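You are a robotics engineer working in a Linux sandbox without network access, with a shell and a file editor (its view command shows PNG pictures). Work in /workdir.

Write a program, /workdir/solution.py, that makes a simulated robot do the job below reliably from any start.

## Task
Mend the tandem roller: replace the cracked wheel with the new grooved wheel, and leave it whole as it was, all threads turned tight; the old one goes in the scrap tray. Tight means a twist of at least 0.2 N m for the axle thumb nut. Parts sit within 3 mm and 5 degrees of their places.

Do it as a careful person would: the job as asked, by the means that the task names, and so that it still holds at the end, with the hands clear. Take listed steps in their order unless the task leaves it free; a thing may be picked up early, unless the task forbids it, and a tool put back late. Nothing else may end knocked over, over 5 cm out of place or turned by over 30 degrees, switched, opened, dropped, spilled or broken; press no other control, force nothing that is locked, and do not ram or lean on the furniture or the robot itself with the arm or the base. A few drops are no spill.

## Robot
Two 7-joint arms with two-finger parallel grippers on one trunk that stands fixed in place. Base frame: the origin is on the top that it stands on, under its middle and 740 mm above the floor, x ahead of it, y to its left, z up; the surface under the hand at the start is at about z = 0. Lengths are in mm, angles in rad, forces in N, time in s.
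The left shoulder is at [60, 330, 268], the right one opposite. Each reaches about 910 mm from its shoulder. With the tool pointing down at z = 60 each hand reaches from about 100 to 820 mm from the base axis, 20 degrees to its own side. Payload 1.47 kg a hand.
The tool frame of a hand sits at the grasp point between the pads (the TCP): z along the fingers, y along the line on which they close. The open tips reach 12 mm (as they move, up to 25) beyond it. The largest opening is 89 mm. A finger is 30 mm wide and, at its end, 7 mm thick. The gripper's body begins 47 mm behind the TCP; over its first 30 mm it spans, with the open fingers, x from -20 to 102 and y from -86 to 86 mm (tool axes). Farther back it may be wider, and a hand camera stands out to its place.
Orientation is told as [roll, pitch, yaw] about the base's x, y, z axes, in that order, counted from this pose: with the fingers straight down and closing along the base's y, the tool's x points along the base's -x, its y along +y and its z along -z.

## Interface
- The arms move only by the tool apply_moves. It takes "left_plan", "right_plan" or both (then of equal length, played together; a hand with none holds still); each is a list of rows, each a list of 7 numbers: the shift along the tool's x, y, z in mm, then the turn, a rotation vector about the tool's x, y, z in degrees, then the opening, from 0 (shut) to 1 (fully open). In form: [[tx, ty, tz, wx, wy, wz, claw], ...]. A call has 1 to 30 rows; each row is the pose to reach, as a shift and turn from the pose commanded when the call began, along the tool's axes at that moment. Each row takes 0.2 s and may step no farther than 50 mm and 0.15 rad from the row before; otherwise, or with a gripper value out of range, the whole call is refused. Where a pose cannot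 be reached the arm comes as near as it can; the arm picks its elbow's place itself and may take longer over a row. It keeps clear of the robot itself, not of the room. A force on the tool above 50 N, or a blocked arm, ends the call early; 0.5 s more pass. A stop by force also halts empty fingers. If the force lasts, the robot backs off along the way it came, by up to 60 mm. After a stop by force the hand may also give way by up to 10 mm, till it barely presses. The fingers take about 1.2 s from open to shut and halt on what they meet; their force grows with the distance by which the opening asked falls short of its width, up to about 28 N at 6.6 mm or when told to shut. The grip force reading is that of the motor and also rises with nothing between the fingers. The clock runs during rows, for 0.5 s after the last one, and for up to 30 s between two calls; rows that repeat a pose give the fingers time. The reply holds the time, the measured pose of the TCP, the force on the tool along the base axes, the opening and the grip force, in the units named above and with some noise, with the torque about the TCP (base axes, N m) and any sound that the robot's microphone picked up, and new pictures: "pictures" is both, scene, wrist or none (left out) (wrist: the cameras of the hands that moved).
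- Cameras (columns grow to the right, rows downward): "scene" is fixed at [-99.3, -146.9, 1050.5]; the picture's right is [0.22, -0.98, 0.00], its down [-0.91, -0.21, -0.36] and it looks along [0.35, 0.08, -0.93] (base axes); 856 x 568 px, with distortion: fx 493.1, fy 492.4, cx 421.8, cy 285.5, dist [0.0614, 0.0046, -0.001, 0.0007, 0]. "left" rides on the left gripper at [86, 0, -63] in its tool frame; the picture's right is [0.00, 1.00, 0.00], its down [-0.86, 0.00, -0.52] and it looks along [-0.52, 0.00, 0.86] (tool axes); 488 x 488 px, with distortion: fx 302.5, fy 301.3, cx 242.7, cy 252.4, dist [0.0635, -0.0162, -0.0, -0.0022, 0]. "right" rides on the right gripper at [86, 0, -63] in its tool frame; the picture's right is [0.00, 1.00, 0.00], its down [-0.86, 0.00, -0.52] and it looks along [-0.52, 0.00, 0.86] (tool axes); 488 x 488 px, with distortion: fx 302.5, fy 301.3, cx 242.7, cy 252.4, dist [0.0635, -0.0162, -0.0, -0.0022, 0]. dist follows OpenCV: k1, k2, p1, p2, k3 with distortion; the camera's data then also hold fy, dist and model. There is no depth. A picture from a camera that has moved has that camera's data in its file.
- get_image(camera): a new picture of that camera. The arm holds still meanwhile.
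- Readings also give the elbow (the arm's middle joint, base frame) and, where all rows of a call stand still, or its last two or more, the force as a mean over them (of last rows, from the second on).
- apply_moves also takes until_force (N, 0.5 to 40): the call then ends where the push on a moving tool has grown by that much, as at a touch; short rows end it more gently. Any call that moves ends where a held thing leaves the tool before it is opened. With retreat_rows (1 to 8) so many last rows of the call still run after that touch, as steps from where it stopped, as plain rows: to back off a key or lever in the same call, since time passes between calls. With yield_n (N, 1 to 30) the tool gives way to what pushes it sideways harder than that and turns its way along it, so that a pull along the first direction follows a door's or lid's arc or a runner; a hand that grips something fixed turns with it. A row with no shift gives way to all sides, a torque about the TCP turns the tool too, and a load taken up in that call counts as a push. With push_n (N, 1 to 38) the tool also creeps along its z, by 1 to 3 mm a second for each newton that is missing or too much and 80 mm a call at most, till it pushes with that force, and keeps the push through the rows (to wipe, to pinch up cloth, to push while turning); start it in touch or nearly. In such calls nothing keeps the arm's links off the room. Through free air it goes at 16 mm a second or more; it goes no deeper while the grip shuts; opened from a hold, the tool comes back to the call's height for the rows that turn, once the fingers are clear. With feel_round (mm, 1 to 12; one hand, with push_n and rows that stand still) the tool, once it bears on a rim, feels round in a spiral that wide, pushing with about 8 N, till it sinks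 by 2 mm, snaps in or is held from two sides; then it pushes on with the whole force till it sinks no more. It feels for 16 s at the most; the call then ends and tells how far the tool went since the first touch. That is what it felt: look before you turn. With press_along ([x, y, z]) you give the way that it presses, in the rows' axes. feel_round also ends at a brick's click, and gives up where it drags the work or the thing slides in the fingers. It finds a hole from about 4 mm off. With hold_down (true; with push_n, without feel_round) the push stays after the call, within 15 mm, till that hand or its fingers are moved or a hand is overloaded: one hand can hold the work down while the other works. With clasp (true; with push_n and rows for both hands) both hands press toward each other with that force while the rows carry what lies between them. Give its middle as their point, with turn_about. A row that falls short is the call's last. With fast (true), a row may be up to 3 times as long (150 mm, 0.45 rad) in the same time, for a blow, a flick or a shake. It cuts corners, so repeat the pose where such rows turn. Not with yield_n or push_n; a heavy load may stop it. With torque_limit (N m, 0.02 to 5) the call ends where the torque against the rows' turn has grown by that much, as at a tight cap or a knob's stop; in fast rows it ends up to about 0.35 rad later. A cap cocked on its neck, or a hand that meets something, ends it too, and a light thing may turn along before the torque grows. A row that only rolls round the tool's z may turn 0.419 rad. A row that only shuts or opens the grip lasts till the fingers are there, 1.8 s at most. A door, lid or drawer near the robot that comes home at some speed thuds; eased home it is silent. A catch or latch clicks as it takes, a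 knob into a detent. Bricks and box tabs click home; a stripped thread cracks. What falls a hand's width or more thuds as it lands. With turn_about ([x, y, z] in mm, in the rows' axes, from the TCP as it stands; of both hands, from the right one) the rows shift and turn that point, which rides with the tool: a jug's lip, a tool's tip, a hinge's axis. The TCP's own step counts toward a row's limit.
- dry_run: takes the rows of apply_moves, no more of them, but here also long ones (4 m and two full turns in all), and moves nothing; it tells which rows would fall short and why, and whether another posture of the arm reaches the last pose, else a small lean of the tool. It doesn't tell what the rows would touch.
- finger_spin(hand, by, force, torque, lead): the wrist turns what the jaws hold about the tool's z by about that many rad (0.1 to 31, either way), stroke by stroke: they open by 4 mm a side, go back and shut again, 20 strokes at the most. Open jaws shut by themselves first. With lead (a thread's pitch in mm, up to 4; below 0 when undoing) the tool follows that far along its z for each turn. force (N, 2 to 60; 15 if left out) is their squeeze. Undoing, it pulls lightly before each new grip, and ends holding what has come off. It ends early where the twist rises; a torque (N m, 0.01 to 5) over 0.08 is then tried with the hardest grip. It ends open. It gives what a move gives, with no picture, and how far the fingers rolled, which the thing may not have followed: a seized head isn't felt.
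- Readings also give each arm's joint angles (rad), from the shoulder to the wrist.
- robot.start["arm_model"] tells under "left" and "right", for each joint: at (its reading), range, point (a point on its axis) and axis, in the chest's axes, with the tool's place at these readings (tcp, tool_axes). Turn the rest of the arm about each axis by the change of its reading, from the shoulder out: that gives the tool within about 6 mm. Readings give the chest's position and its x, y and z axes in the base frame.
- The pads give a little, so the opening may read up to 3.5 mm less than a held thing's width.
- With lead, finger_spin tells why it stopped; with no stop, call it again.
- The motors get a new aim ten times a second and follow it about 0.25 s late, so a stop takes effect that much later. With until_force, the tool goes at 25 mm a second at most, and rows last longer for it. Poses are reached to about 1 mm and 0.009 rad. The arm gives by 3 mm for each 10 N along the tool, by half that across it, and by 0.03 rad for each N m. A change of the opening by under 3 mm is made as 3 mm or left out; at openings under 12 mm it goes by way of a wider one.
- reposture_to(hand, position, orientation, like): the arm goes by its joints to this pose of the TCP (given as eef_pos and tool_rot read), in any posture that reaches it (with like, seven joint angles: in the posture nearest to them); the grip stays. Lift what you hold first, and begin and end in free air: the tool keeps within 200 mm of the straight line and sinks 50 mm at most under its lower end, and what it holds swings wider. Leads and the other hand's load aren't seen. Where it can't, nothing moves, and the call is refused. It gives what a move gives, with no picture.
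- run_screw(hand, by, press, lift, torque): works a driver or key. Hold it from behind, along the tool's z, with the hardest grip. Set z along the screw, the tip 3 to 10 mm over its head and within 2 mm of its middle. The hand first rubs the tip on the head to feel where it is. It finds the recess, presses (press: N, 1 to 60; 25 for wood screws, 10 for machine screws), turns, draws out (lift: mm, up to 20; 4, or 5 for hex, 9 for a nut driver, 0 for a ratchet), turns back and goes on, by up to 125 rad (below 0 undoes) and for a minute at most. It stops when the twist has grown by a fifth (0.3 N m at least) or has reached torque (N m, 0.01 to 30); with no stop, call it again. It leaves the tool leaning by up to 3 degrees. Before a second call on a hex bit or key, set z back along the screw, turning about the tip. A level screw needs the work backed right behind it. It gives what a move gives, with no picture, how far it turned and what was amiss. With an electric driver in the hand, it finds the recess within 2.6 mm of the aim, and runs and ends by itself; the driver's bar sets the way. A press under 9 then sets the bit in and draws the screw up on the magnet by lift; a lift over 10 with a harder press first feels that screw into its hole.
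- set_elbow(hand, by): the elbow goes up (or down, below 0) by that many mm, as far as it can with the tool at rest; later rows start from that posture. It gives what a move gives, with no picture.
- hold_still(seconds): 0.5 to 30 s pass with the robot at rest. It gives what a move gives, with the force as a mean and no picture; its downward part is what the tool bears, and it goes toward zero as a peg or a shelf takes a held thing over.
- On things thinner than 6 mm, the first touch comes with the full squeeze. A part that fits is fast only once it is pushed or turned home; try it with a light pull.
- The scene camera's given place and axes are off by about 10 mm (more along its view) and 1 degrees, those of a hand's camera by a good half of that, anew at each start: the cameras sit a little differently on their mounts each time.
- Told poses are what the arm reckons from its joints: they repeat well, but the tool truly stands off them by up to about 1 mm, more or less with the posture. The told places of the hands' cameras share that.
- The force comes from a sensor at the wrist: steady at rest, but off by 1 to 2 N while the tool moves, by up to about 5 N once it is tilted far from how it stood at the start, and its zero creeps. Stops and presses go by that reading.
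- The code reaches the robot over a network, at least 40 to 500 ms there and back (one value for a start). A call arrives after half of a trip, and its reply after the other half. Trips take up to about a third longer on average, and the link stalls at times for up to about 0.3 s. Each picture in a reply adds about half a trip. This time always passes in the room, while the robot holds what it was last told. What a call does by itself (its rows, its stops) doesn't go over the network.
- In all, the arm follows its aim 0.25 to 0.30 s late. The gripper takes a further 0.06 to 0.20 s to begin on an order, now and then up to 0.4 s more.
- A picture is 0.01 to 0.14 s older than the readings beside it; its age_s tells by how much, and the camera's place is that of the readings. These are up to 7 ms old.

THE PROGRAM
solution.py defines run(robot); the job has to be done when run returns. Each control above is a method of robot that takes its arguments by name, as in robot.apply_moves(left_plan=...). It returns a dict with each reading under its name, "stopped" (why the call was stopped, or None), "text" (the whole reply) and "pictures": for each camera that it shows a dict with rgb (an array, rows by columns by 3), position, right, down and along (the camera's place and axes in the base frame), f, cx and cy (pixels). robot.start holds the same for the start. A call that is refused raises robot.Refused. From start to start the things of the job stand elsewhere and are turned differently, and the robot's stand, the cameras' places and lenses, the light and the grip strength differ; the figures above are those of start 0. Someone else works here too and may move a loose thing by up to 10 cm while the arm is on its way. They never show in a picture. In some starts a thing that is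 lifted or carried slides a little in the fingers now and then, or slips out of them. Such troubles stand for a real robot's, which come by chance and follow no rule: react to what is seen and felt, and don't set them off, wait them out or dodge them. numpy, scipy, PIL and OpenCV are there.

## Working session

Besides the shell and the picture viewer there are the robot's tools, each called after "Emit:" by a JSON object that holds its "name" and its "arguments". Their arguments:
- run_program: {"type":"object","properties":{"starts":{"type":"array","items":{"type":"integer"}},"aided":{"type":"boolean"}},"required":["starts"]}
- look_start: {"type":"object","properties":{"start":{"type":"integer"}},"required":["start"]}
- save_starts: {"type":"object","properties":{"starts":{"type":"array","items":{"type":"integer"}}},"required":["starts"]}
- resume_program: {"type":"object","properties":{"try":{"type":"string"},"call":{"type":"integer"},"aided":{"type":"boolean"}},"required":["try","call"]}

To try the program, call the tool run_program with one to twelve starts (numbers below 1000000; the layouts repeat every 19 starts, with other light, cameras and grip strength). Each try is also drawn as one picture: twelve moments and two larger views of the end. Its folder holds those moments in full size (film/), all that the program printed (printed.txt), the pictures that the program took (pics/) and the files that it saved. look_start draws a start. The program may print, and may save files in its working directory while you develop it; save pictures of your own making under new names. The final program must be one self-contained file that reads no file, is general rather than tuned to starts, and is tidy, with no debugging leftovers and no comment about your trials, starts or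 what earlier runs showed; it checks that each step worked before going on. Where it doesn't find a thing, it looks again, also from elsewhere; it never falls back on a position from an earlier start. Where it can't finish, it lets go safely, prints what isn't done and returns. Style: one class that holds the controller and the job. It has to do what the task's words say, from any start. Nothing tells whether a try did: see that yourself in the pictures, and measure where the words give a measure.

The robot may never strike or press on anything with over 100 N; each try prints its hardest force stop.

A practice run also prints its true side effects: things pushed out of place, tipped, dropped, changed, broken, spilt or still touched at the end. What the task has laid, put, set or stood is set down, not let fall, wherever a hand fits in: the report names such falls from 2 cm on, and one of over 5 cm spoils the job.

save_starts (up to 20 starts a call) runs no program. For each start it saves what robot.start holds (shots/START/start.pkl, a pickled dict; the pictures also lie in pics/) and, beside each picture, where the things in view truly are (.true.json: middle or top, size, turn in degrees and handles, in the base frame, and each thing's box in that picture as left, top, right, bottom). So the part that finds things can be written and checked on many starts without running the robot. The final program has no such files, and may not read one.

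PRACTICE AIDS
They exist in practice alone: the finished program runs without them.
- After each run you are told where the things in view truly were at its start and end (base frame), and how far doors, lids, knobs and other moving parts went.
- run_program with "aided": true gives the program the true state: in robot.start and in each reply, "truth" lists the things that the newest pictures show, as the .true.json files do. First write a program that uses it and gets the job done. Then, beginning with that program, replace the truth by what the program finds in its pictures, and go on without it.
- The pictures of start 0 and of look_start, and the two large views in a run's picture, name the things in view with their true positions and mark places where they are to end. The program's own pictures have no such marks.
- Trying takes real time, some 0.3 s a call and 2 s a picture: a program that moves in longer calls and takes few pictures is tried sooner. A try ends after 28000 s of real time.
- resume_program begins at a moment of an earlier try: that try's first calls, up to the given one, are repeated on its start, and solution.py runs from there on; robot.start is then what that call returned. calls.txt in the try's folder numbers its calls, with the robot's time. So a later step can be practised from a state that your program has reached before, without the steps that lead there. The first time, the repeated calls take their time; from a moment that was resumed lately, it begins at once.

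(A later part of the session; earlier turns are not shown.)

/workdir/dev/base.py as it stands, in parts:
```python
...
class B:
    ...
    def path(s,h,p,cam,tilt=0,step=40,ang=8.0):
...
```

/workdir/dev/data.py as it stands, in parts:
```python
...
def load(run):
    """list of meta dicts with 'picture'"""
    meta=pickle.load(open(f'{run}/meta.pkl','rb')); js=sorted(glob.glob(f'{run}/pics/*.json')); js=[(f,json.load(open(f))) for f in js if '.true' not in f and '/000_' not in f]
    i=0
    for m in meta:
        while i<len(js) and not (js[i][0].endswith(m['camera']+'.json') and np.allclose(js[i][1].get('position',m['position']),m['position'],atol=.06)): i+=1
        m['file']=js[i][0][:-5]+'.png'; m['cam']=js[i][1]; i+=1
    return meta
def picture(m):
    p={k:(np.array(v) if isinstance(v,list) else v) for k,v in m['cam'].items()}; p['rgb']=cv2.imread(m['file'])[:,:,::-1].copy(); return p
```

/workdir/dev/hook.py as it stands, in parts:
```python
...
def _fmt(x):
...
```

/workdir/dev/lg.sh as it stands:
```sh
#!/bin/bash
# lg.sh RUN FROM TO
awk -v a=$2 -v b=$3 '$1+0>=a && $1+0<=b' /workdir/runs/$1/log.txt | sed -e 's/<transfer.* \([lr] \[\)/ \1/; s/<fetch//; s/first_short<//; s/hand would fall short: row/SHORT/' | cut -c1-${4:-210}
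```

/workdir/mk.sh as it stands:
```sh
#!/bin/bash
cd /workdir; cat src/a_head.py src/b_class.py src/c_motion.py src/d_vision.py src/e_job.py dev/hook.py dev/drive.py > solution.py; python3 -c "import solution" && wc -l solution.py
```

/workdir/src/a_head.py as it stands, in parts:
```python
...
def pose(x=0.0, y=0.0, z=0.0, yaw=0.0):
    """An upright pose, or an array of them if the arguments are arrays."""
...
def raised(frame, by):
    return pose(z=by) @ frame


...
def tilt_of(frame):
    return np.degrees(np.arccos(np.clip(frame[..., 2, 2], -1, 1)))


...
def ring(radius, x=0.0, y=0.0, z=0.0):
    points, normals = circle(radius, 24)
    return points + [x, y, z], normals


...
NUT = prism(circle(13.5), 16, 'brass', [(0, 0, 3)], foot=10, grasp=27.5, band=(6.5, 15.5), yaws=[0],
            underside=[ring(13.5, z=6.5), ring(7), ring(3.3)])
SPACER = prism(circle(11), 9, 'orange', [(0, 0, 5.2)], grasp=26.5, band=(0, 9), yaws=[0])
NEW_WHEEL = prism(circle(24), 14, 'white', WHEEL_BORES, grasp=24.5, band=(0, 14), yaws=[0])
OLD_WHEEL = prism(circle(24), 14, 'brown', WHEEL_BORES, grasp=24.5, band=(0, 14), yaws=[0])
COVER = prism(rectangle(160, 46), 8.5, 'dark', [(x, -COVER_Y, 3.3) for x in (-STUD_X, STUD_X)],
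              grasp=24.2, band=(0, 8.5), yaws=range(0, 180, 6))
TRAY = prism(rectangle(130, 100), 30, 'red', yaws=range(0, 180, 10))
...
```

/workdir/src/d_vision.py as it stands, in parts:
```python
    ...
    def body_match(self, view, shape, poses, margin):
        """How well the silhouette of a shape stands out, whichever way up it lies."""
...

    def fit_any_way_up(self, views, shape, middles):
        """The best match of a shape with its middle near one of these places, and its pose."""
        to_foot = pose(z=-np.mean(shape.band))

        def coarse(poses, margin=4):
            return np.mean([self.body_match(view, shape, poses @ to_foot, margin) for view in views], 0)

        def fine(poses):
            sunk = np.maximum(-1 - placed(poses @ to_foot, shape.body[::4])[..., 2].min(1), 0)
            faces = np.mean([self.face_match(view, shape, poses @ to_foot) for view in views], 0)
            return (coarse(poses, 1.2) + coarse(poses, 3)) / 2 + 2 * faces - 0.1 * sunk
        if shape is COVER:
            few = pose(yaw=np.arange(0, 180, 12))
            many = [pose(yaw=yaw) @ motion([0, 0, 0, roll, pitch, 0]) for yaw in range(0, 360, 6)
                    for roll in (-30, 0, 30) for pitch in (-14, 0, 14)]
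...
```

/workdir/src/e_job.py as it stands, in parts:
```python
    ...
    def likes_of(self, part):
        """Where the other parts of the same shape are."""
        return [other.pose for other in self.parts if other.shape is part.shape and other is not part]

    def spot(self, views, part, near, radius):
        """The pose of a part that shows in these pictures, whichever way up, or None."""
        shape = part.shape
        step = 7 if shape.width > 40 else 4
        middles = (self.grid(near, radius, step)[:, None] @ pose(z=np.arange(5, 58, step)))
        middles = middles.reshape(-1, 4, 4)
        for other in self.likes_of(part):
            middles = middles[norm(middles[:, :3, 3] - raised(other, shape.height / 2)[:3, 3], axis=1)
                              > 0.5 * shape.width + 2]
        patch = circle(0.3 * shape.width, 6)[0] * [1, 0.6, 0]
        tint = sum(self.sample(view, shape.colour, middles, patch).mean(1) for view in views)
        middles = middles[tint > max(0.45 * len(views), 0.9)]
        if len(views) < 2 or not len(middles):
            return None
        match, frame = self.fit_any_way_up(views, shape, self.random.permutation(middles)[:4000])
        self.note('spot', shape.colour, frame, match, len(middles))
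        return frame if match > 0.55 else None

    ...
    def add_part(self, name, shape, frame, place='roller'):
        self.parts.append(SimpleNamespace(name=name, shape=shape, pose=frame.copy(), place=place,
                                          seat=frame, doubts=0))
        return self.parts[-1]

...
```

```bash
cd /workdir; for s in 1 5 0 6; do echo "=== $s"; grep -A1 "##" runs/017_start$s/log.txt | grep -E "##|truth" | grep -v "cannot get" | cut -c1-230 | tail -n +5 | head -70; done
```

```text
=== 1
83 81.0 ## on roller brass <587.3 63.6 37.0 y179.9 l0.0> 1.00
83 81.0    truth carriag[550.0, 57.0, 34.0]y180.0t0 axle th[589.0, 65.0, 45.0]y180.0t0 cracked[589.0, 65.0, 13.0]y180.0t0
119 157.4 ## hold thumb nut
119 157.4    truth carriag[549.0, 56.0, 34.0]y180.0t0 axle th[589.0, 64.0, 59.0]y-101.0t0 cracked[588.0, 64.0, 13.0]y180.0t0
123 161.2 ## DROP thumb nut <22.4 34.6 87.5 y-96.6 l0.9>
137 174.0 ## spot brass <509.1 63.4 37.2 y-21.1 l2.1> 1.74 347
137 174.0    truth grooved[510.0, 64.0, 13.0]y180.0t0 carriag[549.0, 56.0, 34.0]y180.0t0 axle th[527.0, 30.0, 69.0]y-131.0t1 axle th[510.0, 64.0, 45.0]y-180.0t0
137 174.0 ## located astray <509.1 63.4 37.2 y-21.1 l2.1>
=== 5
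87 122.3 ## on roller brass <185.0 289.3 37.0 y-90.4 l0.0> 0.99
87 122.3    truth carriag[193.0, 250.0, 34.0]y-90.0t0 axle th[185.0, 289.0, 45.0]y-90.0t0 cracked[185.0, 289.0, 13.0]y-90.0t0
196 320.5 ## hold thumb nut
196 320.5    truth carriag[193.0, 250.0, 34.0]y-90.0t0 axle th[186.0, 289.0, 57.0]y-1.0t1 cracked[186.0, 289.0, 13.0]y-90.0t0
210 330.1 ## DROP thumb nut <59.3 21.7 87.5 y118.7 l2.1>
224 350.3 ## spot brass <209.7 189.9 37.2 y117.1 l1.9> 1.87 840
224 350.3    truth grooved[185.0, 211.0, 13.0]y-90.0t0 axle th[210.0, 189.0, 46.0]y-2.0t0 axle th[185.0, 211.0, 45.0]y-90.0t0
224 350.3 ## located astray <209.7 189.9 37.2 y117.1 l1.9>
225 350.3 ## odd <211.2 186.2 68.1 y-63.1 l1.9> 41.00 0.19
232 370.8 ## hold thumb nut
232 370.8    truth grooved[185.0, 211.0, 13.0]y-90.0t0 axle th[210.0, 189.0, 46.0]y-2.0t0 axle th[185.0, 211.0, 45.0]y-90.0t0
252 402.1 ## spot brass <265.8 251.3 -0.5 y-1.5 l2.0> 2.00 462
252 402.1    truth axle th[266.0, 250.0, 8.0]y62.0t0
252 402.1 ## located astray <265.8 251.3 0.0 y-1.5 l0.0>
258 418.1 ## hold thumb nut
258 418.1    truth axle th[266.0, 252.0, 8.0]y62.0t0
262 423.7 ## DROP thumb nut <45.8 19.3 87.5 y85.9 l4.2>
276 442.9 ## spot brass <185.0 209.7 37.8 y-135.6 l7.9> 1.69 346
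276 442.9    truth grooved[185.0, 211.0, 13.0]y-90.0t0 carriag[193.0, 250.0, 34.0]y-90.0t0 axle th[185.0, 211.0, 45.0]y-90.0t0
276 442.9 ## located astray <185.0 209.7 37.8 y-135.6 l7.9>
=== 0
88 92.3 ## on roller brass <135.1 140.0 37.0 y-90.0 l0.0> 1.00
88 92.3    truth carriag[143.0, 100.0, 34.0]y-90.0t0 axle th[135.0, 139.0, 45.0]y-90.0t0 cracked[135.0, 139.0, 13.0]y-90.0t0
133 183.8 ## hold thumb nut
133 183.8    truth carriag[143.0, 101.0, 34.0]y-90.0t0 axle th[135.0, 140.0, 58.0]y-90.0t0 cracked[135.0, 140.0, 13.0]y-90.0t0
137 187.0 ## DROP thumb nut <-6.8 25.0 87.5 y161.6 l6.8>
152 201.5 ## spot brass <206.2 111.5 17.2 y29.7 l175.1> 1.57 388
152 201.5    truth
152 201.5 ## located astray <206.2 111.5 17.2 y29.7 l175.1>
153 201.5 ## odd <212.8 113.4 32.7 y16.2 l40.0> 40.99 31.32
158 215.2 ## hold thumb nut
158 215.2    truth axle th[206.0, 111.0, 8.0]y-103.0t180
181 247.0 ## spot brass <258.4 143.6 17.0 y86.9 l102.6> 1.10 142
181 247.0    truth axle th[258.0, 134.0, 14.0]y180.0t90
181 247.0 ## located astray <258.4 143.6 17.0 y86.9 l102.6>
182 247.0 ## odd <258.1 117.8 31.1 y-90.7 l40.0> 40.98 5.54
188 260.9 ## hold thumb nut
188 260.9    truth axle th[258.0, 134.0, 13.0]y179.0t90
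211 293.5 ## spot brass <255.6 136.8 -0.3 y-57.2 l0.8> 1.82 258
211 293.5    truth axle th[255.0, 136.0, 8.0]y-163.0t0
211 293.5 ## located astray <255.6 136.8 0.0 y-57.2 l0.0>
215 296.8 ## on roller brass <135.3 62.7 37.0 y-90.0 l0.0> 0.97
215 296.8    truth grooved[135.0, 62.0, 13.0]y-90.0t0 carriag[143.0, 101.0, 34.0]y-90.0t0 axle th[135.0, 62.0, 45.0]y-90.0t0
264 390.3 ## hold thumb nut
264 390.3    truth grooved[135.0, 62.0, 13.0]y-90.0t0 carriag[143.0, 101.0, 34.0]y-90.0t0 axle th[135.0, 61.0, 58.0]y71.0t0
268 393.8 ## DROP thumb nut <39.1 -27.0 87.5 y130.8 l1.7>
284 409.1 ## spot brass <77.7 67.0 -1.2 y1.0 l0.2> 1.67 262
284 409.1    truth axle th[77.0, 66.0, 8.0]y123.0t180
284 409.1 ## located astray <77.7 67.0 0.0 y1.0 l0.0>
293 425.1 ## hold thumb nut
293 425.1    truth axle th[78.0, 67.0, 8.0]y123.0t180
297 429.1 ## DROP thumb nut <29.4 -19.5 87.5 y78.6 l3.7>
313 445.2 ## spot brass <101.5 76.2 -0.0 y-159.9 l3.4> 1.67 271
313 445.2    truth grooved[135.0, 62.0, 13.0]y-92.0t0 axle th[100.0, 75.0, 8.0]y52.0t0
313 445.2 ## located astray <101.5 76.2 0.0 y-159.9 l0.0>
314 445.2 ## odd <92.8 78.5 31.0 y165.0 l0.0> 40.99 1.80
320 454.5 ## hold thumb nut
320 454.5    truth axle th[101.0, 76.0, 8.0]y53.0t0
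332 469.5 ## on roller dark <143.3 101.1 29.0 y-90.3 l0.0> 0.96
332 469.5    truth grooved[135.0, 62.0, 13.0]y-92.0t0 carriag[143.0, 101.0, 34.0]y-90.0t0 cracked[135.0, 140.0, 13.0]y-90.0t0
336 475.6 ## hold cover
336 475.6    truth grooved[135.0, 61.0, 13.0]y-86.0t0 carriag[143.0, 101.0, 35.0]y-90.0t3 cracked[135.0, 139.0, 13.0]y-87.0t0
340 480.2 ## DROP cover <34.4 -16.3 84.2 y-0.1 l3.1>
355 496.7 ## spot dark <76.4 79.7 -0.6 y-94.9 l0.1> 1.56 1467
355 496.7    truth carriag[76.0, 79.0, 4.0]y-95.0t0
355 496.7 ## located astray <76.4 79.7 0.0 y-94.9 l0.0>
356 496.7 ## odd <76.1 76.7 26.2 y-94.9 l0.0> 53.00 10.08
360 507.3 ## TROUBLE cover the fingers met something on the way down
377 529.9 ## spot dark <76.4 79.7 -0.7 y-94.9 l0.3> 1.62 1789
377 529.9    truth carriag[76.0, 79.0, 4.0]y-95.0t0
377 529.9 ## located astray <76.4 79.7 0.0 y-94.9 l0.0>
378 529.9 ## odd <76.1 76.7 26.2 y-94.9 l0.0> 53.00 10.08
383 541.6 ## TROUBLE cover the fingers met something on the way down
400 564.0 ## spot dark <76.2 79.6 -0.6 y-95.0 l0.5> 1.55 1800
400 564.0    truth carriag[76.0, 79.0, 4.0]y-95.0t0
400 564.0 ## located astray <76.2 79.6 0.0 y-95.0 l0.0>
401 564.0 ## odd <76.0 76.6 26.2 y-95.0 l0.0> 53.00 10.08
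405 574.3 ## TROUBLE cover the fingers met something on the way down
422 596.7 ## spot dark <76.2 79.7 -0.4 y-95.1 l0.3> 1.56 1784
422 596.7    truth carriag[76.0, 79.0, 4.0]y-95.0t0
422 596.7 ## located astray <76.2 79.7 0.0 y-95.1 l0.0>
423 596.7 ## odd <76.0 76.8 26.2 y-95.1 l0.0> 53.00 10.08
429 609.4 ## TROUBLE cover the fingers met something on the way down
446 631.8 ## spot dark <76.3 79.7 -0.7 y-95.0 l0.2> 1.59 1773
446 631.8    truth carriag[76.0, 79.0, 4.0]y-95.0t0
446 631.8 ## located astray <76.3 79.7 0.0 y-95.0 l0.0>
447 631.8 ## odd <76.0 76.7 26.2 y-95.0 l0.0> 53.00 10.08
451 642.6 ## TROUBLE cover the fingers met something on the way down
468 665.2 ## spot dark <76.2 79.6 -0.4 y-95.0 l0.5> 1.60 1781
468 665.2    truth carriag[76.0, 79.0, 4.0]y-95.0t0
468 665.2 ## located astray <76.2 79.6 0.0 y-95.0 l0.0>
=== 6
83 95.4 ## on roller brass <511.5 -65.4 37.0 y-0.1 l0.0> 1.00
83 95.4    truth carriag[550.0, -57.0, 34.0]y0.0t0 axle th[511.0, -65.0, 45.0]y0.0t0 cracked[511.0, -65.0, 13.0]y0.0t0
119 179.4 ## hold thumb nut
119 179.4    truth carriag[550.0, -57.0, 34.0]y0.0t0 axle th[511.0, -64.0, 58.0]y160.0t0 cracked[512.0, -65.0, 13.0]y0.0t0
123 183.0 ## DROP thumb nut <-39.0 19.3 87.5 y175.7 l6.4>
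137 198.4 ## spot brass <507.1 -45.8 37.1 y20.0 l1.9> 1.78 531
137 198.4    truth carriag[550.0, -57.0, 34.0]y0.0t0 axle th[507.0, -45.0, 46.0]y163.0t0 cracked[512.0, -65.0, 13.0]y0.0t0
137 198.4 ## located astray <507.1 -45.8 37.1 y20.0 l1.9>
138 198.4 ## odd <508.0 -42.5 68.1 y92.3 l1.9> 40.97 0.19
143 212.5 ## hold thumb nut
143 212.5    truth carriag[550.0, -57.0, 34.0]y0.0t0 axle th[507.0, -45.0, 46.0]y164.0t0 cracked[512.0, -65.0, 13.0]y0.0t0
163 237.5 ## spot brass <550.5 -144.6 -0.3 y41.2 l1.5> 1.85 382
163 237.5    truth axle th[550.0, -144.0, 8.0]y162.0t0
163 237.5 ## located astray <550.5 -144.6 0.0 y41.2 l0.0>
167 243.6 ## on roller brass <590.0 -65.0 37.0 y-0.1 l0.0> 1.00
167 243.6    truth grooved[590.0, -65.0, 13.0]y0.0t0 spacer [590.0, -65.0, 25.0]y0.0t0 carriag[550.0, -57.0, 34.0]y0.0t0 axle th[589.0, -65.0, 45.0]y0.0t0
204 327.7 ## hold thumb nut
204 327.7    truth grooved[590.0, -65.0, 13.0]y0.0t0 spacer [590.0, -65.0, 25.0]y0.0t0 carriag[551.0, -57.0, 34.0]y0.0t0 axle th[590.0, -65.0, 57.0]y72.0t0
208 331.3 ## DROP thumb nut <-19.3 44.0 87.5 y166.5 l0.8>
222 346.6 ## spot brass <531.5 -18.4 -0.8 y0.2 l1.9> 1.31 241
222 346.6    truth carriag[551.0, -57.0, 34.0]y0.0t0 axle th[531.0, -21.0, 68.0]y73.0t1
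222 346.6 ## located astray <531.5 -18.4 0.0 y0.2 l0.0>
223 346.6 ## odd <531.5 -9.4 31.0 y90.0 l0.0> 41.00 1.80
232 364.9 ## hold thumb nut
232 364.9    truth axle th[531.0, -17.0, 8.0]y-70.0t180
244 383.9 ## on roller dark <551.8 -57.6 29.0 y0.2 l0.0> 0.99
244 383.9    truth grooved[590.0, -65.0, 13.0]y0.0t0 spacer [590.0, -65.0, 25.0]y0.0t0 carriag[551.0, -57.0, 34.0]y0.0t0 cracked[512.0, -65.0, 13.0]y0.0t0
248 390.7 ## hold cover
248 390.7    truth grooved[590.0, -65.0, 13.0]y0.0t0 spacer [590.0, -65.0, 25.0]y0.0t0 carriag[551.0, -57.0, 34.0]y0.0t0 cracked[512.0, -65.0, 13.0]y0.0t0
252 396.2 ## DROP cover <-45.8 -10.7 84.2 y0.6 l5.9>
266 413.2 ## spot dark <507.3 -102.1 9.2 y-9.0 l25.2> 1.31 895
266 413.2    truth spacer [512.0, -65.0, 25.0]y2.0t3 carriag[507.0, -104.0, 15.0]y-9.0t29 cracked[512.0, -65.0, 13.0]y2.0t3
266 413.2 ## located astray <507.3 -102.1 9.2 y-9.0 l25.2>
267 413.2 ## odd <461.4 -104.3 35.7 y171.0 l25.2> 60.00 18.37
278 432.3 ## hold cover
278 432.3    truth
279 433.9 ## TROUBLE cover it left the fingers
293 450.9 ## spot dark <509.7 -107.0 8.2 y-10.8 l21.5> 1.49 942
293 450.9    truth spacer [512.0, -64.0, 25.0]y3.0t3 carriag[509.0, -108.0, 14.0]y-11.0t26 cracked[512.0, -64.0, 13.0]y4.0t3
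293 450.9 ## located astray <509.7 -107.0 8.2 y-10.8 l21.5>
294 450.9 ## odd <464.1 -106.6 34.1 y169.2 l21.5> 60.00 17.39
304 473.2 ## hold cover
304 473.2    truth
325 504.5 ## spot dark <391.1 -105.9 -0.6 y89.1 l0.2> 1.79 929
325 504.5    truth carriag[391.0, -106.0, 4.0]y89.0t0
325 504.5 ## located astray <391.1 -105.9 0.0 y89.1 l0.0>
332 517.4 ## hold cover
332 517.4    truth carriag[391.0, -106.0, 4.0]y89.0t0
336 522.4 ## DROP cover <-35.5 20.1 84.2 y88.9 l5.8>
350 538.4 ## spot dark <500.6 -18.1 26.6 y100.3 l19.4> 0.67 1224
350 538.4    truth carriag[515.0, -42.0, 64.0]y89.0t6
350 538.4 ## located astray <500.6 -18.1 26.6 y100.3 l19.4>
351 538.4 ## odd <498.9 -13.9 51.5 y-79.7 l19.4> 60.00 3.55
356 548.6 ## hold cover
356 548.6    truth carriag[515.0, -42.0, 64.0]y89.0t6
376 575.9 ## spot dark <416.9 -145.5 -0.8 y179.2 l0.4> 1.71 850
376 575.9    truth
376 575.9 ## located astray <416.9 -145.5 0.0 y179.2 l0.0>
384 592.4 ## hold cover
384 592.4    truth
396 606.9 ## wheels [0.949999988079071, 0.0] [0.03999999910593033, 1.0]
400 610.0 ## on roller orange <512.0 -64.5 20.0 y-0.1 l0.0> 0.74
400 610.0    truth spacer [512.0, -64.0, 25.0]y3.0t0 carriag[515.0, -42.0, 64.0]y89.0t6 cracked[512.0, -64.0, 13.0]y4.0t0
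404 616.1 ## hold spacer
404 616.1    truth spacer [512.0, -64.0, 25.0]y3.0t0 carriag[515.0, -42.0, 64.0]y89.0t6 cracked[512.0, -64.0, 13.0]y4.0t0
408 621.5 ## DROP spacer <-62.7 46.4 86.5 y-89.7 l4.7>
422 636.6 ## spot orange <508.2 -5.3 9.5 y11.7 l178.6> 1.85 167
422 636.6    truth carriag[515.0, -42.0, 64.0]y89.0t6
422 636.6 ## located astray <508.4 -5.2 0.0 y-1.8 l0.0>
428 647.7 ## hold spacer
```

```bash
cd /workdir && grep "##" runs/017_start6/log.txt | awk '$1>428' | cut -c1-150 | head -70; dev/lg.sh 017_start6 735 750 200; echo; dev/lg.sh 017_start0 355 363 330
```

```text
432 652.6 ## DROP spacer <65.2 25.8 86.5 y66.0 l0.9>
446 669.8 ## spot orange <684.2 -119.4 9.1 y-49.6 l177.9> 1.82 155
458 683.2 ## spot orange <684.6 -119.5 9.3 y-46.7 l178.5> 1.87 109
458 683.2 ## located astray <684.8 -119.6 0.0 y-4.1 l0.0>
464 696.2 ## hold spacer
468 701.2 ## DROP spacer <4.2 1.4 86.5 y-11.4 l4.2>
482 718.1 ## spot orange <541.9 -97.9 9.4 y36.5 l179.0> 1.84 149
482 718.1 ## located astray <541.7 -97.9 0.0 y6.3 l0.0>
483 718.1 ## odd <544.0 -106.6 26.5 y-75.0 l0.0> 35.98 2.80
490 735.2 ## hold spacer
502 750.2 ## on roller brown <511.5 -64.4 6.0 y-0.1 l0.0> 0.81
505 756.1 ## hold fitted wheel
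509 762.8 ## DROP fitted wheel <46.4 -25.1 84.5 y-90.1 l5.3>
523 777.7 ## spot brown <598.1 -112.6 23.0 y-89.3 l153.9> 1.51 134
523 777.7 ## located astray <597.3 -106.5 10.4 y-76.5 l26.1>
524 777.7 ## odd <597.4 -106.5 37.0 y97.1 l0.0> 61.83 1.39
532 792.1 ## hold fitted wheel
552 817.0 ## spot brown <570.1 -224.9 14.1 y-87.5 l179.7> 1.69 60
552 817.0 ## located astray <570.1 -224.9 0.0 y2.9 l0.0>
559 829.7 ## hold fitted wheel
563 834.9 ## DROP fitted wheel <-55.4 -8.4 84.5 y-33.2 l7.0>
577 850.8 ## spot brown <436.0 -100.4 17.3 y-12.2 l172.3> 1.41 153
589 864.1 ## spot brown <435.9 -100.5 17.2 y3.0 l172.2> 1.51 108
589 864.1 ## located astray <437.8 -100.5 3.3 y0.0 l7.8>
590 864.1 ## odd <436.5 -98.4 31.4 y46.5 l7.8> 61.98 2.55
598 880.9 ## hold fitted wheel
618 907.2 ## spot brown <391.5 -65.2 14.0 y168.3 l179.6> 1.68 69
618 907.2 ## located astray <391.5 -65.3 0.0 y-1.9 l0.0>
627 925.8 ## hold fitted wheel
632 932.4 ## recognise red <850.3 -80.3 -0.0 y-0.0 l0.0> 0.80
643 944.7 ## recognise red <850.5 -80.3 0.0 y-0.1 l0.0> 0.95
643 944.7 ## scrapped [[0.95, <836.5 -78.3 4.0 y0.0 l0.0>]]
647 950.3 ## recognise white <339.1 80.0 0.0 y0.0 l0.0> 0.94
652 958.7 ## hold new wheel
656 964.3 ## DROP new wheel <39.1 41.2 84.5 y11.2 l6.1>
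670 981.5 ## spot white <585.4 26.3 14.9 y17.0 l179.1> 1.78 656
670 981.5 ## located astray <585.6 26.3 0.0 y3.2 l0.0>
676 996.2 ## hold new wheel
680 1001.3 ## DROP new wheel <-64.0 -19.7 84.5 y-40.6 l5.1>
694 1017.0 ## spot white <434.4 -56.6 0.5 y161.6 l0.5> 1.87 370
706 1030.0 ## spot white <434.6 -56.7 0.6 y-122.4 l0.4> 1.81 227
706 1030.0 ## located astray <434.6 -56.7 0.0 y-122.4 l0.0>
707 1030.0 ## odd <431.6 -56.7 24.5 y180.0 l0.0> 61.99 0.00
713 1047.3 ## hold new wheel
719 1059.8 ## grip 0.45 0.43 0.72
722 1067.6 ## gap 0.31
728 1076.6 ## recognise orange <630.9 -144.8 0.0 y0.0 l0.0> 1.00
731 1081.9 ## hold spacer
736 1090.5 ## grip 0.04 0.51 0.92
738 1096.1 ## gap -0.40
744 1102.9 ## recognise dark <409.9 -147.4 0.0 y178.0 l0.0> 0.97
747 1108.7 ## hold cover
748 1110.8 ## TROUBLE cover the hand cannot get to its seat
749 1114.0 ## TROUBLE cover the hand cannot get to its seat
750 1115.0 ## TROUBLE cover the hand cannot get to its seat
750 1115.0 ## TROUBLE cover the hand cannot get to its seat
750 1115.0 ## TROUBLE cover the hand cannot get to its seat
750 1115.0 ## TROUBLE cover the hand cannot get to its seat
735 1090.5 apply_ follow<travel<mount_part<step_with r [511.1, -65.1, 84.7] yaw -89.8 lean 0.1 F [0.5, 0.3, -0.5] Tz -0.02 w 21.5 g 27.4 q [0.9, 0.4, -0.4, 2.0, 0.2, 0.8, 2.0]
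736 1090.5 pic right look<look<see_grip<mount_part
736 1090.5 ## grip 0.04 0.51 0.92
736 1090.5    truth spacer [512.0, -64.0, 25.0]y3.0t0 carriag[515.0, -42.0, 64.0]y89.0t6 cracked[512.0, -64.0, 13.0]y4.0t0
737 1092.0 apply_ follow<settle<mount_part<step_with r [511.1, -64.7, 80.5] yaw -90.3 lean 0.1 F [0.4, 0.3, -0.4] Tz -0.02 w 21.5 g 27.4 q [0.9, 0.4, -0.4, 2.0, 0.2, 0.8, 2.0]
738 1096.1 apply_ feel<mount_part<step_with<step_with r [511.6, -64.4, 46.3] yaw -90.3 lean 0.1 F [0.5, 0.3, 0.4] Tz -0.02 w 21.5 g 27.8 q [0.9, 0.5, -0.4, 2.0, 0.2, 0.7, 1.9] stopped in row 16 (right
738 1096.1 ## gap -0.40
739 1097.5 apply_ jaws<let_go<mount_part<step_with r [511.6, -64.4, 46.2] yaw -90.3 lean 0.1 F [0.6, 0.4, -0.3] Tz -0.02 w 33.5 g 0.1 q [0.9, 0.5, -0.4, 2.0, 0.2, 0.7, 1.9]
740 1098.9 apply_ follow<let_go<mount_part<step_with r [511.1, -64.3, 91.3] yaw -90.3 lean 0.1 F [0.5, 0.0, -0.3] Tz -0.03 w 33.5 g 0.2 q [0.9, 0.4, -0.4, 2.0, 0.2, 0.8, 2.0]
741 1098.9 dry route<choose<square_grasp
742 1098.9 dry route<travel<approach
743 1102.9 apply_ follow<travel<approach<take r [410.7, -145.0, 84.2] yaw -0.3 lean 0.2 F [0.2, 0.0, -0.4] Tz -0.03 w 73.5 g 0.1 q [0.7, 0.0, -0.2, 2.5, -0.0, 0.6, 0.5]
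744 1102.9 pic right look<look<approach<take
744 1102.9 ## recognise dark <409.9 -147.4 0.0 y178.0 l0.0> 0.97
744 1102.9    truth
745 1104.8 apply_ follow<settle<take<step_with r [409.7, -147.6, 40.5] yaw -1.7 lean 0.3 F [0.2, 0.4, -0.5] Tz -0.02 w 73.5 g 0.0 q [0.7, 0.1, -0.2, 2.5, 0.1, 0.5, 0.5]
746 1106.6 apply_ feel<take<step_with<step_with r [410.1, -147.2, 24.7] yaw -2.2 lean 0.3 F [0.2, 0.3, -0.4] Tz -0.02 w 73.5 g 0.1 q [0.7, 0.2, -0.2, 2.5, 0.1, 0.4, 0.5]
747 1108.7 apply_ jaws<close_on<take<step_with r [410.4, -147.6, 24.8] yaw -2.2 lean 0.3 F [0.4, 0.3, -0.3] Tz -0.02 w 46.0 g 27.0 q [0.7, 0.2, -0.2, 2.5, 0.1, 0.4, 0.4]
747 1108.7 ## hold cover
747 1108.7    truth
748 1110.8 apply_ feel<take<step_with<step_with r [410.3, -146.9, 44.3] yaw -2.2 lean 0.3 F [0.0, -0.1, -1.3] Tz -0.03 w 46.0 g 27.0 q [0.7, 0.1, -0.2, 2.5, 0.1, 0.5, 0.5]
748 1110.8 ## TROUBLE cover the hand cannot get to its seat
749 1114.0 apply_ feel<back_off r [409.8, -147.1, 89.8] yaw -2.2 lean 0.3 F [0.1, 0.1, -1.8] Tz -0.02 w 46.0 g 27.5 q [0.7, -0.0, -0.2, 2.5, 0.0, 0.6, 0.5]
749 1114.0 ## TROUBLE cover the hand cannot get to its seat
750 1115.0 apply_ feel<back_off r [409.8, -147.1, 90.2] yaw -2.2 lean 0.3 F [0.2, 0.1, -1.8] Tz -0.03 w 46.0 g 27.0 q [0.7, -0.0, -0.2, 2.5, 0.0, 0.7, 0.5]
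750 1115.0 ## TROUBLE cover the hand cannot get to its seat
750 1115.0 ## TROUBLE cover the hand cannot get to its seat
750 1115.0 ## TROUBLE cover the hand cannot get to its seat
750 1115.0 ## TROUBLE cover the hand cannot get to its seat
750 1115.0 Traceback (most recent call last):

355 496.7 pic left look<look<views_round<locate
355 496.7 ## spot dark <76.4 79.7 -0.6 y-94.9 l0.1> 1.56 1467
355 496.7    truth carriag[76.0, 79.0, 4.0]y-95.0t0
355 496.7 ## located astray <76.4 79.7 0.0 y-94.9 l0.0>
356 496.7 dry route<odd_grasp<approach
356 496.7 ## odd <76.1 76.7 26.2 y-94.9 l0.0> 53.00 10.08
357 496.7 dry route<travel<approach
358 503.0 apply_ follow<travel<approach<take l [75.9, 77.4, 86.7] yaw -94.9 lean 0.2 F [-0.1, -0.1, 0.5] Tz 0.0 w 52.9 g 0.2 q [1.5, -0.5, -0.0, 3.0, -0.0, 0.7, -0.1] stops so far: 1, the hardest at 50 N
359 504.0 apply_ follow<settle<take<step_with l [76.1, 76.9, 75.8] yaw -94.8 lean 0.2 F [-0.3, 0.3, 0.3] Tz 0.0 w 52.9 g 0.0 q [1.5, -0.5, -0.0, 3.0, -0.0, 0.6, -0.1] stops so far: 1, the hardest at 50 N
360 507.3 apply_ feel<take<step_with<step_with l [76.0, 75.6, 33.7] yaw -94.8 lean 0.3 F [-0.5, 0.7, 1.3] Tz 0.01 w 52.9 g 0.1 q [1.5, -0.3, -0.0, 3.0, -0.0, 0.4, -0.1] stops so far: 1, the hardest at 50 N stopped in row 13 (left hand): the force on the tool changed by as much as was asked; the commanded pose now lies on the row
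360 507.3 ## TROUBLE cover the fingers met something on the way down
361 510.9 apply_ feel<back_off l [76.3, 76.4, 90.1] yaw -94.8 lean 0.1 F [0.1, -0.1, 0.5] Tz 0.0 w 52.9 g 0.0 q [1.5, -0.5, -0.0, 3.0, -0.0, 0.7, -0.1] stops so far: 1, the hardest at 50 N
362 510.9 dry route<choose<views_round left SHORT 6, 7, 8, 9, 10, 11, 12, 13, 14, 15, 16, 17 (row 6: the arm would meet the robot's body; short by 2.0 mm and 0.07 rad; another posture of the arm reaches the last pose)
363 510.9 dry route<choose<views_round
```

```bash
cd /workdir && cat dev/v7.py dev/v4.py dev/data.py dev/v2.py dev/show.py
```

```text
import sys; sys.path.insert(0,'/workdir/dev')
from v2 import *
# offline test of spot on start 8's tilted nut and 16's upside-down one
for run,calls,near in (('016_start8',(133,139,142),pose(560,120)),('016_start16',(199,205,209),pose(606,-110))):
    s=int(run.split('start')[1]); m=new(s); meta=load('runs/'+run); X=[x for x in meta if x['camera']!='scene' and calls[0]<=x['n']<=calls[-1]][:3]
    m.mount=X[0]['mount']; V=[m.view(x['camera'],picture(x)) for x in X]; p=m.add_part('n',NUT,near,'lost'); t0=time.time()
    f=m.spot(V,p,near,160); print([x['n'] for x in X],time.time()-t0, None if f is None else (np.round((f@pose(z=8))[:3,3],1),tilt_of(f)))
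# v4.py run:call[:name] ...  crops round a thing (by truth) with its colour layer
import sys; sys.path.insert(0,'/workdir/dev')
from v2 import *; from show import draw; from mont import mont
TN={'n':('axle thumb nut',NUT),'c':('carriage cover',COVER),'s':('spacer collar',SPACER),'w':('grooved wheel',NEW_WHEEL),'o':('cracked wheel',OLD_WHEEL)}
A=[];B=[];L=[]
for a in sys.argv[1:]:
    run,n,*k=a.split(':'); s=int(run.split('start')[1]); m=new(s); meta=load('runs/'+run); x=[x for x in meta if x['n']>=int(n) and x['camera']!='scene'][0]
    name,sh=TN[k[0] if k else 'n']; m.mount=x['mount']; p=picture(x); v=m.view(x['camera'],p)
    t=dict(centre=eval(k[1]),tilt='?') if len(k)>1 else min([t for t in x['truth'] if t['name']==name],key=lambda t:norm(np.array(t['centre'][:2])-x['hand'][:2,3]))
    f=pose(*t['centre'])@pose(z=-sh.height/2)
    from types import SimpleNamespace as NS
    a_,b_=draw(m,v,p['rgb'],sh,f,pad=2.2,size=240,dots=False); A.append(a_); B.append(b_); L.append(f"{s} {x['n']} t{t['tilt']}")
    print(a,x['n'],x['where'][:40],t['centre'],t['tilt'],np.round(m.bench_tone.get(x['camera'],0),2))
mont(A+B,'v/a.png',len(A),None,L+L)
import glob,json,pickle,cv2,numpy as np
def load(run):
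    """list of meta dicts with 'picture'"""
    meta=pickle.load(open(f'{run}/meta.pkl','rb')); js=sorted(glob.glob(f'{run}/pics/*.json')); js=[(f,json.load(open(f))) for f in js if '.true' not in f and '/000_' not in f]
    i=0
    for m in meta:
        while i<len(js) and not (js[i][0].endswith(m['camera']+'.json') and np.allclose(js[i][1].get('position',m['position']),m['position'],atol=.06)): i+=1
        m['file']=js[i][0][:-5]+'.png'; m['cam']=js[i][1]; i+=1
    return meta
def picture(m):
    p={k:(np.array(v) if isinstance(v,list) else v) for k,v in m['cam'].items()}; p['rgb']=cv2.imread(m['file'])[:,:,::-1].copy(); return p
import sys; sys.path.insert(0,'/workdir/dev'); sys.path.insert(0,'/workdir')
from data import *
from solution import *
from solution import _fmt
import pickle,time
class Off(RollerMender):
    def note(s,*a): print('  ##',*[_fmt(x) for x in a])
def new(s=0):
    return Off(SimpleNamespace(start=pickle.load(open(f'/workdir/shots/{s%19}/start.pkl','rb'))))
if __name__=='__main__':
  import v1
  for run in sys.argv[1:]:
    s=int(run.split('start')[1]); meta=load(run); m=new(s); t=v1.truth(s); print(run)
    k=[i for i,x in enumerate(meta) if x['camera']=='scene'][1]
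    views=[m.view(x['camera'],picture(x)) for x in meta[11:k]]; m.hand=meta[11]['camera']
    m.roller=t['roller']@pose(8,-10,0,3); t0=time.time()
    for sp in (8,1.5,1.5): m.calibrate(views,sp)
    print(v1.err(m.roller,t['roller']),time.time()-t0)
    print([sum(m.outline_match(view, COVER, f @ pose(0, COVER_Y, COVER_Z), 3, 'bench')[0] for view in views) for f in (m.roller,m.roller@pose(yaw=180))])
    for x in meta[k+1:]:
        v=m.view(x['camera'],picture(x))
        if apart(x['hand'],t['wheel'])<30: f=m.recognise(v,NEW_WHEEL,t['wheel']@pose(20,20),130); print('wheel',v1.err(f,t['wheel']))
        else: f=m.recognise(v,TRAY,t['tray']@pose(20,20),130); print('tray',v1.err(f,t['tray']))
import cv2,numpy as np
def draw(m,view,rgb,shape,frame,layer=None,size=330,pad=1.5,dots=True):
    from solution import placed
    px=m.project(view,placed(frame,shape.points)); c=(px.min(0)+px.max(0))/2; r=max(px.max(0)-px.min(0))/2*pad; k=size/(2*r)
    A=np.float32([[k,0,size/2-k*c[0]],[0,k,size/2-k*c[1]]])
    im=cv2.warpAffine(rgb[:,:,::-1].copy(),A,(size,size),flags=cv2.INTER_CUBIC)
    im=(255*(im/255.)**.7).astype('u1')
    for p in m.project(view,placed(frame,np.vstack([shape.top[0],shape.points[:len(shape.points)//2:2]])))[:999*dots]: cv2.circle(im,tuple(int(v) for v in (p-c)*k+size/2),1,(255,0,255),-1)
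    ly=cv2.warpAffine(np.dstack([view.layers['bench']*.6,view.layers[layer or shape.colour],view.layers[layer or shape.colour]]).astype('f4'),A,(size,size))
    return im,(ly*255).astype('u1')
```

```bash
cd /workdir && grep -n "stops so far" runs/017_start0/log.txt | head -1 | cut -c1-600; n=$(grep "stops so far" runs/017_start0/log.txt | head -1 | cut -d' ' -f1); dev/lg.sh 017_start0 $((n-6)) $((n+4)) 260; python3 dev/v4.py 017_start0:276:n:77,66,8 017_start0:280:n:77,66,8 017_start0:284:n:77,66,8 017_start0:144:n:206,111,8 017_start0:148:n:206,111,8 017_start0:152:n:206,111,8
```

```text
379:336 475.6 apply_ jaws<close_on<take<step_with l [143.3, 101.5, 52.1] yaw -90.2 lean 0.5 F [-0.7, -0.3, -0.6] Tz -0.01 w 46.1 g 18.5 q [1.3, -0.4, -0.1, 3.0, -0.0, 0.5, -0.3] stops so far: 1, the hardest at 50 N stopped in row 1 (left hand): the force on the tool passed its limit at 50 N (the readings are from after the stop); the commanded pose is now the measured one
330 466.7 dry route<travel<approach
331 469.5 apply_ follow<travel<approach<take l [142.5, 100.3, 112.9] yaw -89.6 lean 0.3 F [0.1, 0.0, 0.4] Tz -0.01 w 58.7 g 0.1 q [1.3, -0.7, -0.0, 3.0, -0.0, 0.8, -0.3]
332 469.5 pic left look<look<approach<take
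332 469.5 ## on roller dark <143.3 101.1 29.0 y-90.3 l0.0> 0.96
332 469.5    truth grooved[135.0, 62.0, 13.0]y-92.0t0 carriag[143.0, 101.0, 34.0]y-90.0t0 cracked[135.0, 140.0, 13.0]y-90.0t0
333 470.9 apply_ follow<settle<take<step_with l [142.7, 101.1, 70.2] yaw -90.2 lean 0.2 F [-0.3, 0.0, 0.5] Tz 0.0 w 58.7 g 0.1 q [1.3, -0.5, -0.1, 3.0, -0.0, 0.6, -0.3]
334 471.9 apply_ follow<settle<take<step_with l [142.8, 101.2, 70.3] yaw -90.2 lean 0.2 F [-0.4, 0.1, 0.7] Tz 0.0 w 58.7 g 0.1 q [1.3, -0.5, -0.1, 3.0, -0.0, 0.6, -0.3]
335 473.6 apply_ feel<take<step_with<step_with l [143.6, 100.8, 53.0] yaw -90.2 lean 0.3 F [-0.3, 0.1, 0.6] Tz 0.0 w 58.7 g 0.2 q [1.3, -0.4, -0.1, 3.0, -0.0, 0.5, -0.3]
336 475.6 apply_ jaws<close_on<take<step_with l [143.3, 101.5, 52.1] yaw -90.2 lean 0.5 F [-0.7, -0.3, -0.6] Tz -0.01 w 46.1 g 18.5 q [1.3, -0.4, -0.1, 3.0, -0.0, 0.5, -0.3] stops so far: 1, the hardest at 50 N stopped in row 1 (left hand): the force on the to
336 475.6 ## hold cover
336 475.6    truth grooved[135.0, 61.0, 13.0]y-86.0t0 carriag[143.0, 101.0, 35.0]y-90.0t3 cracked[135.0, 139.0, 13.0]y-87.0t0
337 478.2 apply_ feel<take<step_with<step_with l [143.0, 101.2, 80.4] yaw -90.1 lean 0.3 F [0.1, -0.1, -0.6] Tz 0.0 w 46.1 g 27.4 q [1.3, -0.6, -0.1, 3.0, -0.0, 0.7, -0.3] stops so far: 1, the hardest at 50 N
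338 478.2 dry route<step_with<transfer
339 478.2 dry route<travel<step_with
340 480.2 apply_ follow<travel<step_with l [119.4, 66.4, 84.5] yaw -90.0 lean 3.1 F [0.1, -0.4, -0.9] Tz 0.0 w 46.1 g 27.3 q [1.3, -0.5, 0.0, 3.0, 0.0, 0.6, -0.3] stops so far: 1, the hardest at 50 N
340 480.2 ## DROP cover <34.4 -16.3 84.2 y-0.1 l3.1>
017_start0:276:n:77,66,8 279 look<look<views_round<locate (77, 66, 8) ? [-0.3   0.11  4.79]
017_start0:280:n:77,66,8 284 look<look<views_round<locate (77, 66, 8) ? [-0.3   0.11  4.73]
017_start0:284:n:77,66,8 284 look<look<views_round<locate (77, 66, 8) ? [-0.3   0.11  4.73]
017_start0:144:n:206,111,8 147 look<look<views_round<locate (206, 111, 8) ? [-0.3   0.1   4.82]
017_start0:148:n:206,111,8 152 look<look<views_round<locate (206, 111, 8) ? [-0.3   0.11  4.71]
017_start0:152:n:206,111,8 152 look<look<views_round<locate (206, 111, 8) ? [-0.3   0.11  4.71]
```

View /workdir/v/a.png

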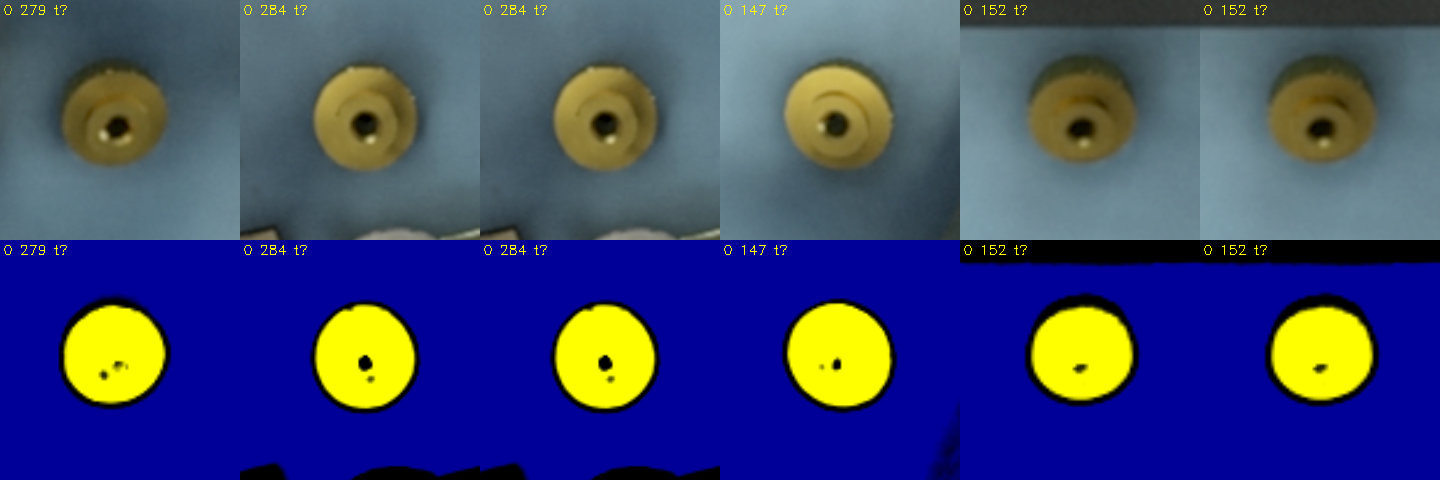

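```bash
cd /workdir && cat > dev/v8.py <<'EOF'
# offline: re-run every recorded spot() of these runs
import sys; sys.path.insert(0,'/workdir/dev')
from v2 import *
import glob
from multiprocessing import Pool
SH={'brass':NUT,'dark':COVER,'orange':SPACER,'brown':OLD_WHEEL,'white':NEW_WHEEL}
TN={'brass':'axle thumb nut','dark':'carriage cover','orange':'spacer collar','brown':'cracked wheel','white':'grooved wheel'}
class Q(RollerMender):
    def note(s,*a): s.last=a
def one(a):
    run,i=a; meta=load(run); x=meta[i]; sp=x['spot']; s=int(run.split('start')[1]); m=Q(SimpleNamespace(start=pickle.load(open(f'/workdir/shots/{s%19}/start.pkl','rb'))))
    m.mount=x['mount']; m.roller=sp['roller']; m.tray=sp['tray']; m.last=None
    for y in meta[max(i-12,0):i]: 
        if y['camera']==x['camera']: m.view(y['camera'],picture(y))
    X=meta[i-sp['n']+1:i+1]; V=[m.view(y['camera'],picture(y)) for y in X]; sh=SH[sp['shape']]
    p=m.add_part('n',sh,sp['near'],'lost')
    for o in sp['others']: m.add_part('o',sh,o)
    t0=time.time(); f=m.spot(V,p,sp['near'],sp['radius']); dt=time.time()-t0
    T=[t for y in X[::-1] for t in (y['truth'] or []) if t['name']==TN[sp['shape']] and all(norm(np.array(t['centre'][:2])-o[:2,3])>6 for o in sp['others'])]
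    tt=(T[0]['centre'],T[0]['tilt']) if T else None
    if f is None: return f"{run[5:]} {x['n']} {sp['shape']} None {_fmt(m.last[3]) if m.last else ''} truth {tt}"
    c=(f@pose(z=sh.height/2))[:3,3]; e=''
    if tt:
        dt_=abs(tilt_of(f)-tt[1]); dt_=dt_ if sh is NUT else min(dt_,abs(180-tilt_of(f)-tt[1]))
        e='err %.1f %.0f'%(norm(c-tt[0]),dt_)+(' <<<<' if norm(c-tt[0])>4 or dt_>10 else '')
    return f"{run[5:]} {x['n']} {sp['shape']} {np.round(c,1)} t{tilt_of(f):.0f} m{m.last[3]:.2f} {dt:.1f}s truth {tt} {e}"
if __name__=='__main__':
    col=sys.argv[1]; jobs=[(r,i) for g in sys.argv[2:] for r in sorted(glob.glob('runs/'+g)) for i,x in enumerate(pickle.load(open(r+'/meta.pkl','rb'))) if 'spot' in x and col in ('all',x['spot']['shape'])]
    with Pool(4) as P:
        for l in P.imap(one,jobs): print(l)
EOF
nproc; python3 - <<'EOF'
import sys; sys.path.insert(0,'dev'); from ed import *
sub('a_head.py',"underside=[ring(13.5, z=6.5), ring(7), ring(3.3)])","underside=[ring(13.5, z=6.5), ring(3.3)])")
sub('a_head.py',"[(0, 0, 5.2)], grasp=26.5","[(0, 0, 5.2)], grasp=27.2")
sub('a_head.py',"grasp=24.2, band","grasp=25, band")
sub('d_vision.py','''    def fit_any_way_up(self, views, shape, middles):
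        """The best match of a shape with its middle near one of these places, and its pose."""
        to_foot = pose(z=-np.mean(shape.band))

        def coarse(poses, margin=4):
            return np.mean([self.body_match(view, shape, poses @ to_foot, margin) for view in views], 0)
''','''    def fit_any_way_up(self, views, shape, middles, others):
        """The best match and pose of a shape, other than the known ones, near one of these places."""
        to_foot = pose(z=-np.mean(shape.band))

        def coarse(poses, margin=4):
            known = sum(norm((poses @ to_foot - other)[:, :3, :] @ [0, 0, shape.height / 2, 1], axis=1)
                        < shape.height for other in others)
            return np.mean([self.body_match(view, shape, poses @ to_foot, margin)
                            for view in views], 0) - known
''')
sub('e_job.py','''        for other in self.likes_of(part):
            middles = middles[norm(middles[:, :3, 3] - raised(other, shape.height / 2)[:3, 3], axis=1)
                              > 0.5 * shape.width + 2]
''','')
sub('e_job.py',"self.random.permutation(middles)[:4000])","self.random.permutation(middles)[:4000],\n                                           self.likes_of(part))")
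EOF
./mk.sh; OMP_NUM_THREADS=1 python3 dev/v8.py all '017_*'
```

```text
2
1428 solution.py
017_start0 152 brass [207.1 111.4   8.6] t176 m1.84 1.7s truth None 
017_start0 181 brass [258.4 136.9  14.7] t103 m1.16 2.6s truth ([258.0, 134.0, 14.0], 90) err 3.0 13 <<<<
017_start0 211 brass [255.5 136.4   7.6] t1 m1.82 2.7s truth ([255.0, 136.0, 8.0], 0) err 0.8 1
017_start0 284 brass [77.5 66.7  8.8] t178 m1.88 2.7s truth ([77.0, 66.0, 8.0], 180) err 1.2 2
017_start0 313 brass [101.   76.2   8. ] t3 m1.67 2.0s truth ([100.0, 75.0, 8.0], 0) err 1.6 3
017_start0 355 dark [76.4 79.6  3.5] t0 m1.58 4.1s truth ([76.0, 79.0, 4.0], 0) err 0.9 0
017_start0 377 dark [76.3 79.7  3.6] t0 m1.61 4.6s truth ([76.0, 79.0, 4.0], 0) err 0.8 0
017_start0 400 dark [76.2 79.6  3.8] t1 m1.55 4.7s truth ([76.0, 79.0, 4.0], 0) err 0.7 1
017_start0 422 dark [76.2 79.7  3.8] t0 m1.57 4.8s truth ([76.0, 79.0, 4.0], 0) err 0.8 0
017_start0 446 dark [76.3 79.7  3.5] t0 m1.59 3.4s truth ([76.0, 79.0, 4.0], 0) err 0.9 0
017_start0 468 dark [76.1 79.7  3.8] t1 m1.58 5.0s truth ([76.0, 79.0, 4.0], 0) err 0.7 1
017_start1 137 brass [545.7 -15.7   8.2] t178 m1.85 2.8s truth None 
017_start5 224 brass [209.8 189.6  45.3] t2 m1.86 3.0s truth ([210.0, 189.0, 46.0], 0) err 1.0 2
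017_start5 252 brass [265.9 251.1   7.6] t3 m2.01 2.8s truth ([266.0, 250.0, 8.0], 0) err 1.2 3
017_start5 276 brass [230.3 214.8  10.2] t179 m1.46 2.6s truth ([230.0, 215.0, 8.0], 180) err 2.2 1
017_start6 137 brass [507.3 -45.7  45.1] t2 m1.77 1.4s truth ([507.0, -45.0, 46.0], 0) err 1.2 2
017_start6 163 brass [ 550.6 -144.6    7.8] t2 m1.86 2.7s truth ([550.0, -144.0, 8.0], 0) err 0.9 2
017_start6 222 brass [532.3 -18.3   8.8] t178 m1.50 2.2s truth None 
017_start6 266 dark [ 506.9 -103.7   13.3] t24 m1.24 3.7s truth ([507.0, -104.0, 15.0], 29) err 1.7 5
017_start6 293 dark [ 509.2 -108.5   12.4] t23 m1.56 3.7s truth ([509.0, -108.0, 14.0], 26) err 1.7 3
017_start6 325 dark [ 391.  -106.     3.7] t0 m1.79 3.4s truth ([391.0, -106.0, 4.0], 0) err 0.3 0multiprocessing.pool.RemoteTraceback: 
"""
Traceback (most recent call last):
  File "/workdir/dev/v8.py", line 21, in one
    if f is None: return f"{run[5:]} {x['n']} {sp['shape']} None {_fmt(m.last[3]) if m.last else ''} truth {tt}"
                                                                  ^^^^
NameError: name '_fmt' is not defined
"""

The above exception was the direct cause of the following exception:

Traceback (most recent call last):
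  File "/workdir/dev/v8.py", line 30, in <module>
    for l in P.imap(one,jobs): print(l)
             ~~~~~~^^^^^^^^^^
NameError: name '_fmt' is not defined
```

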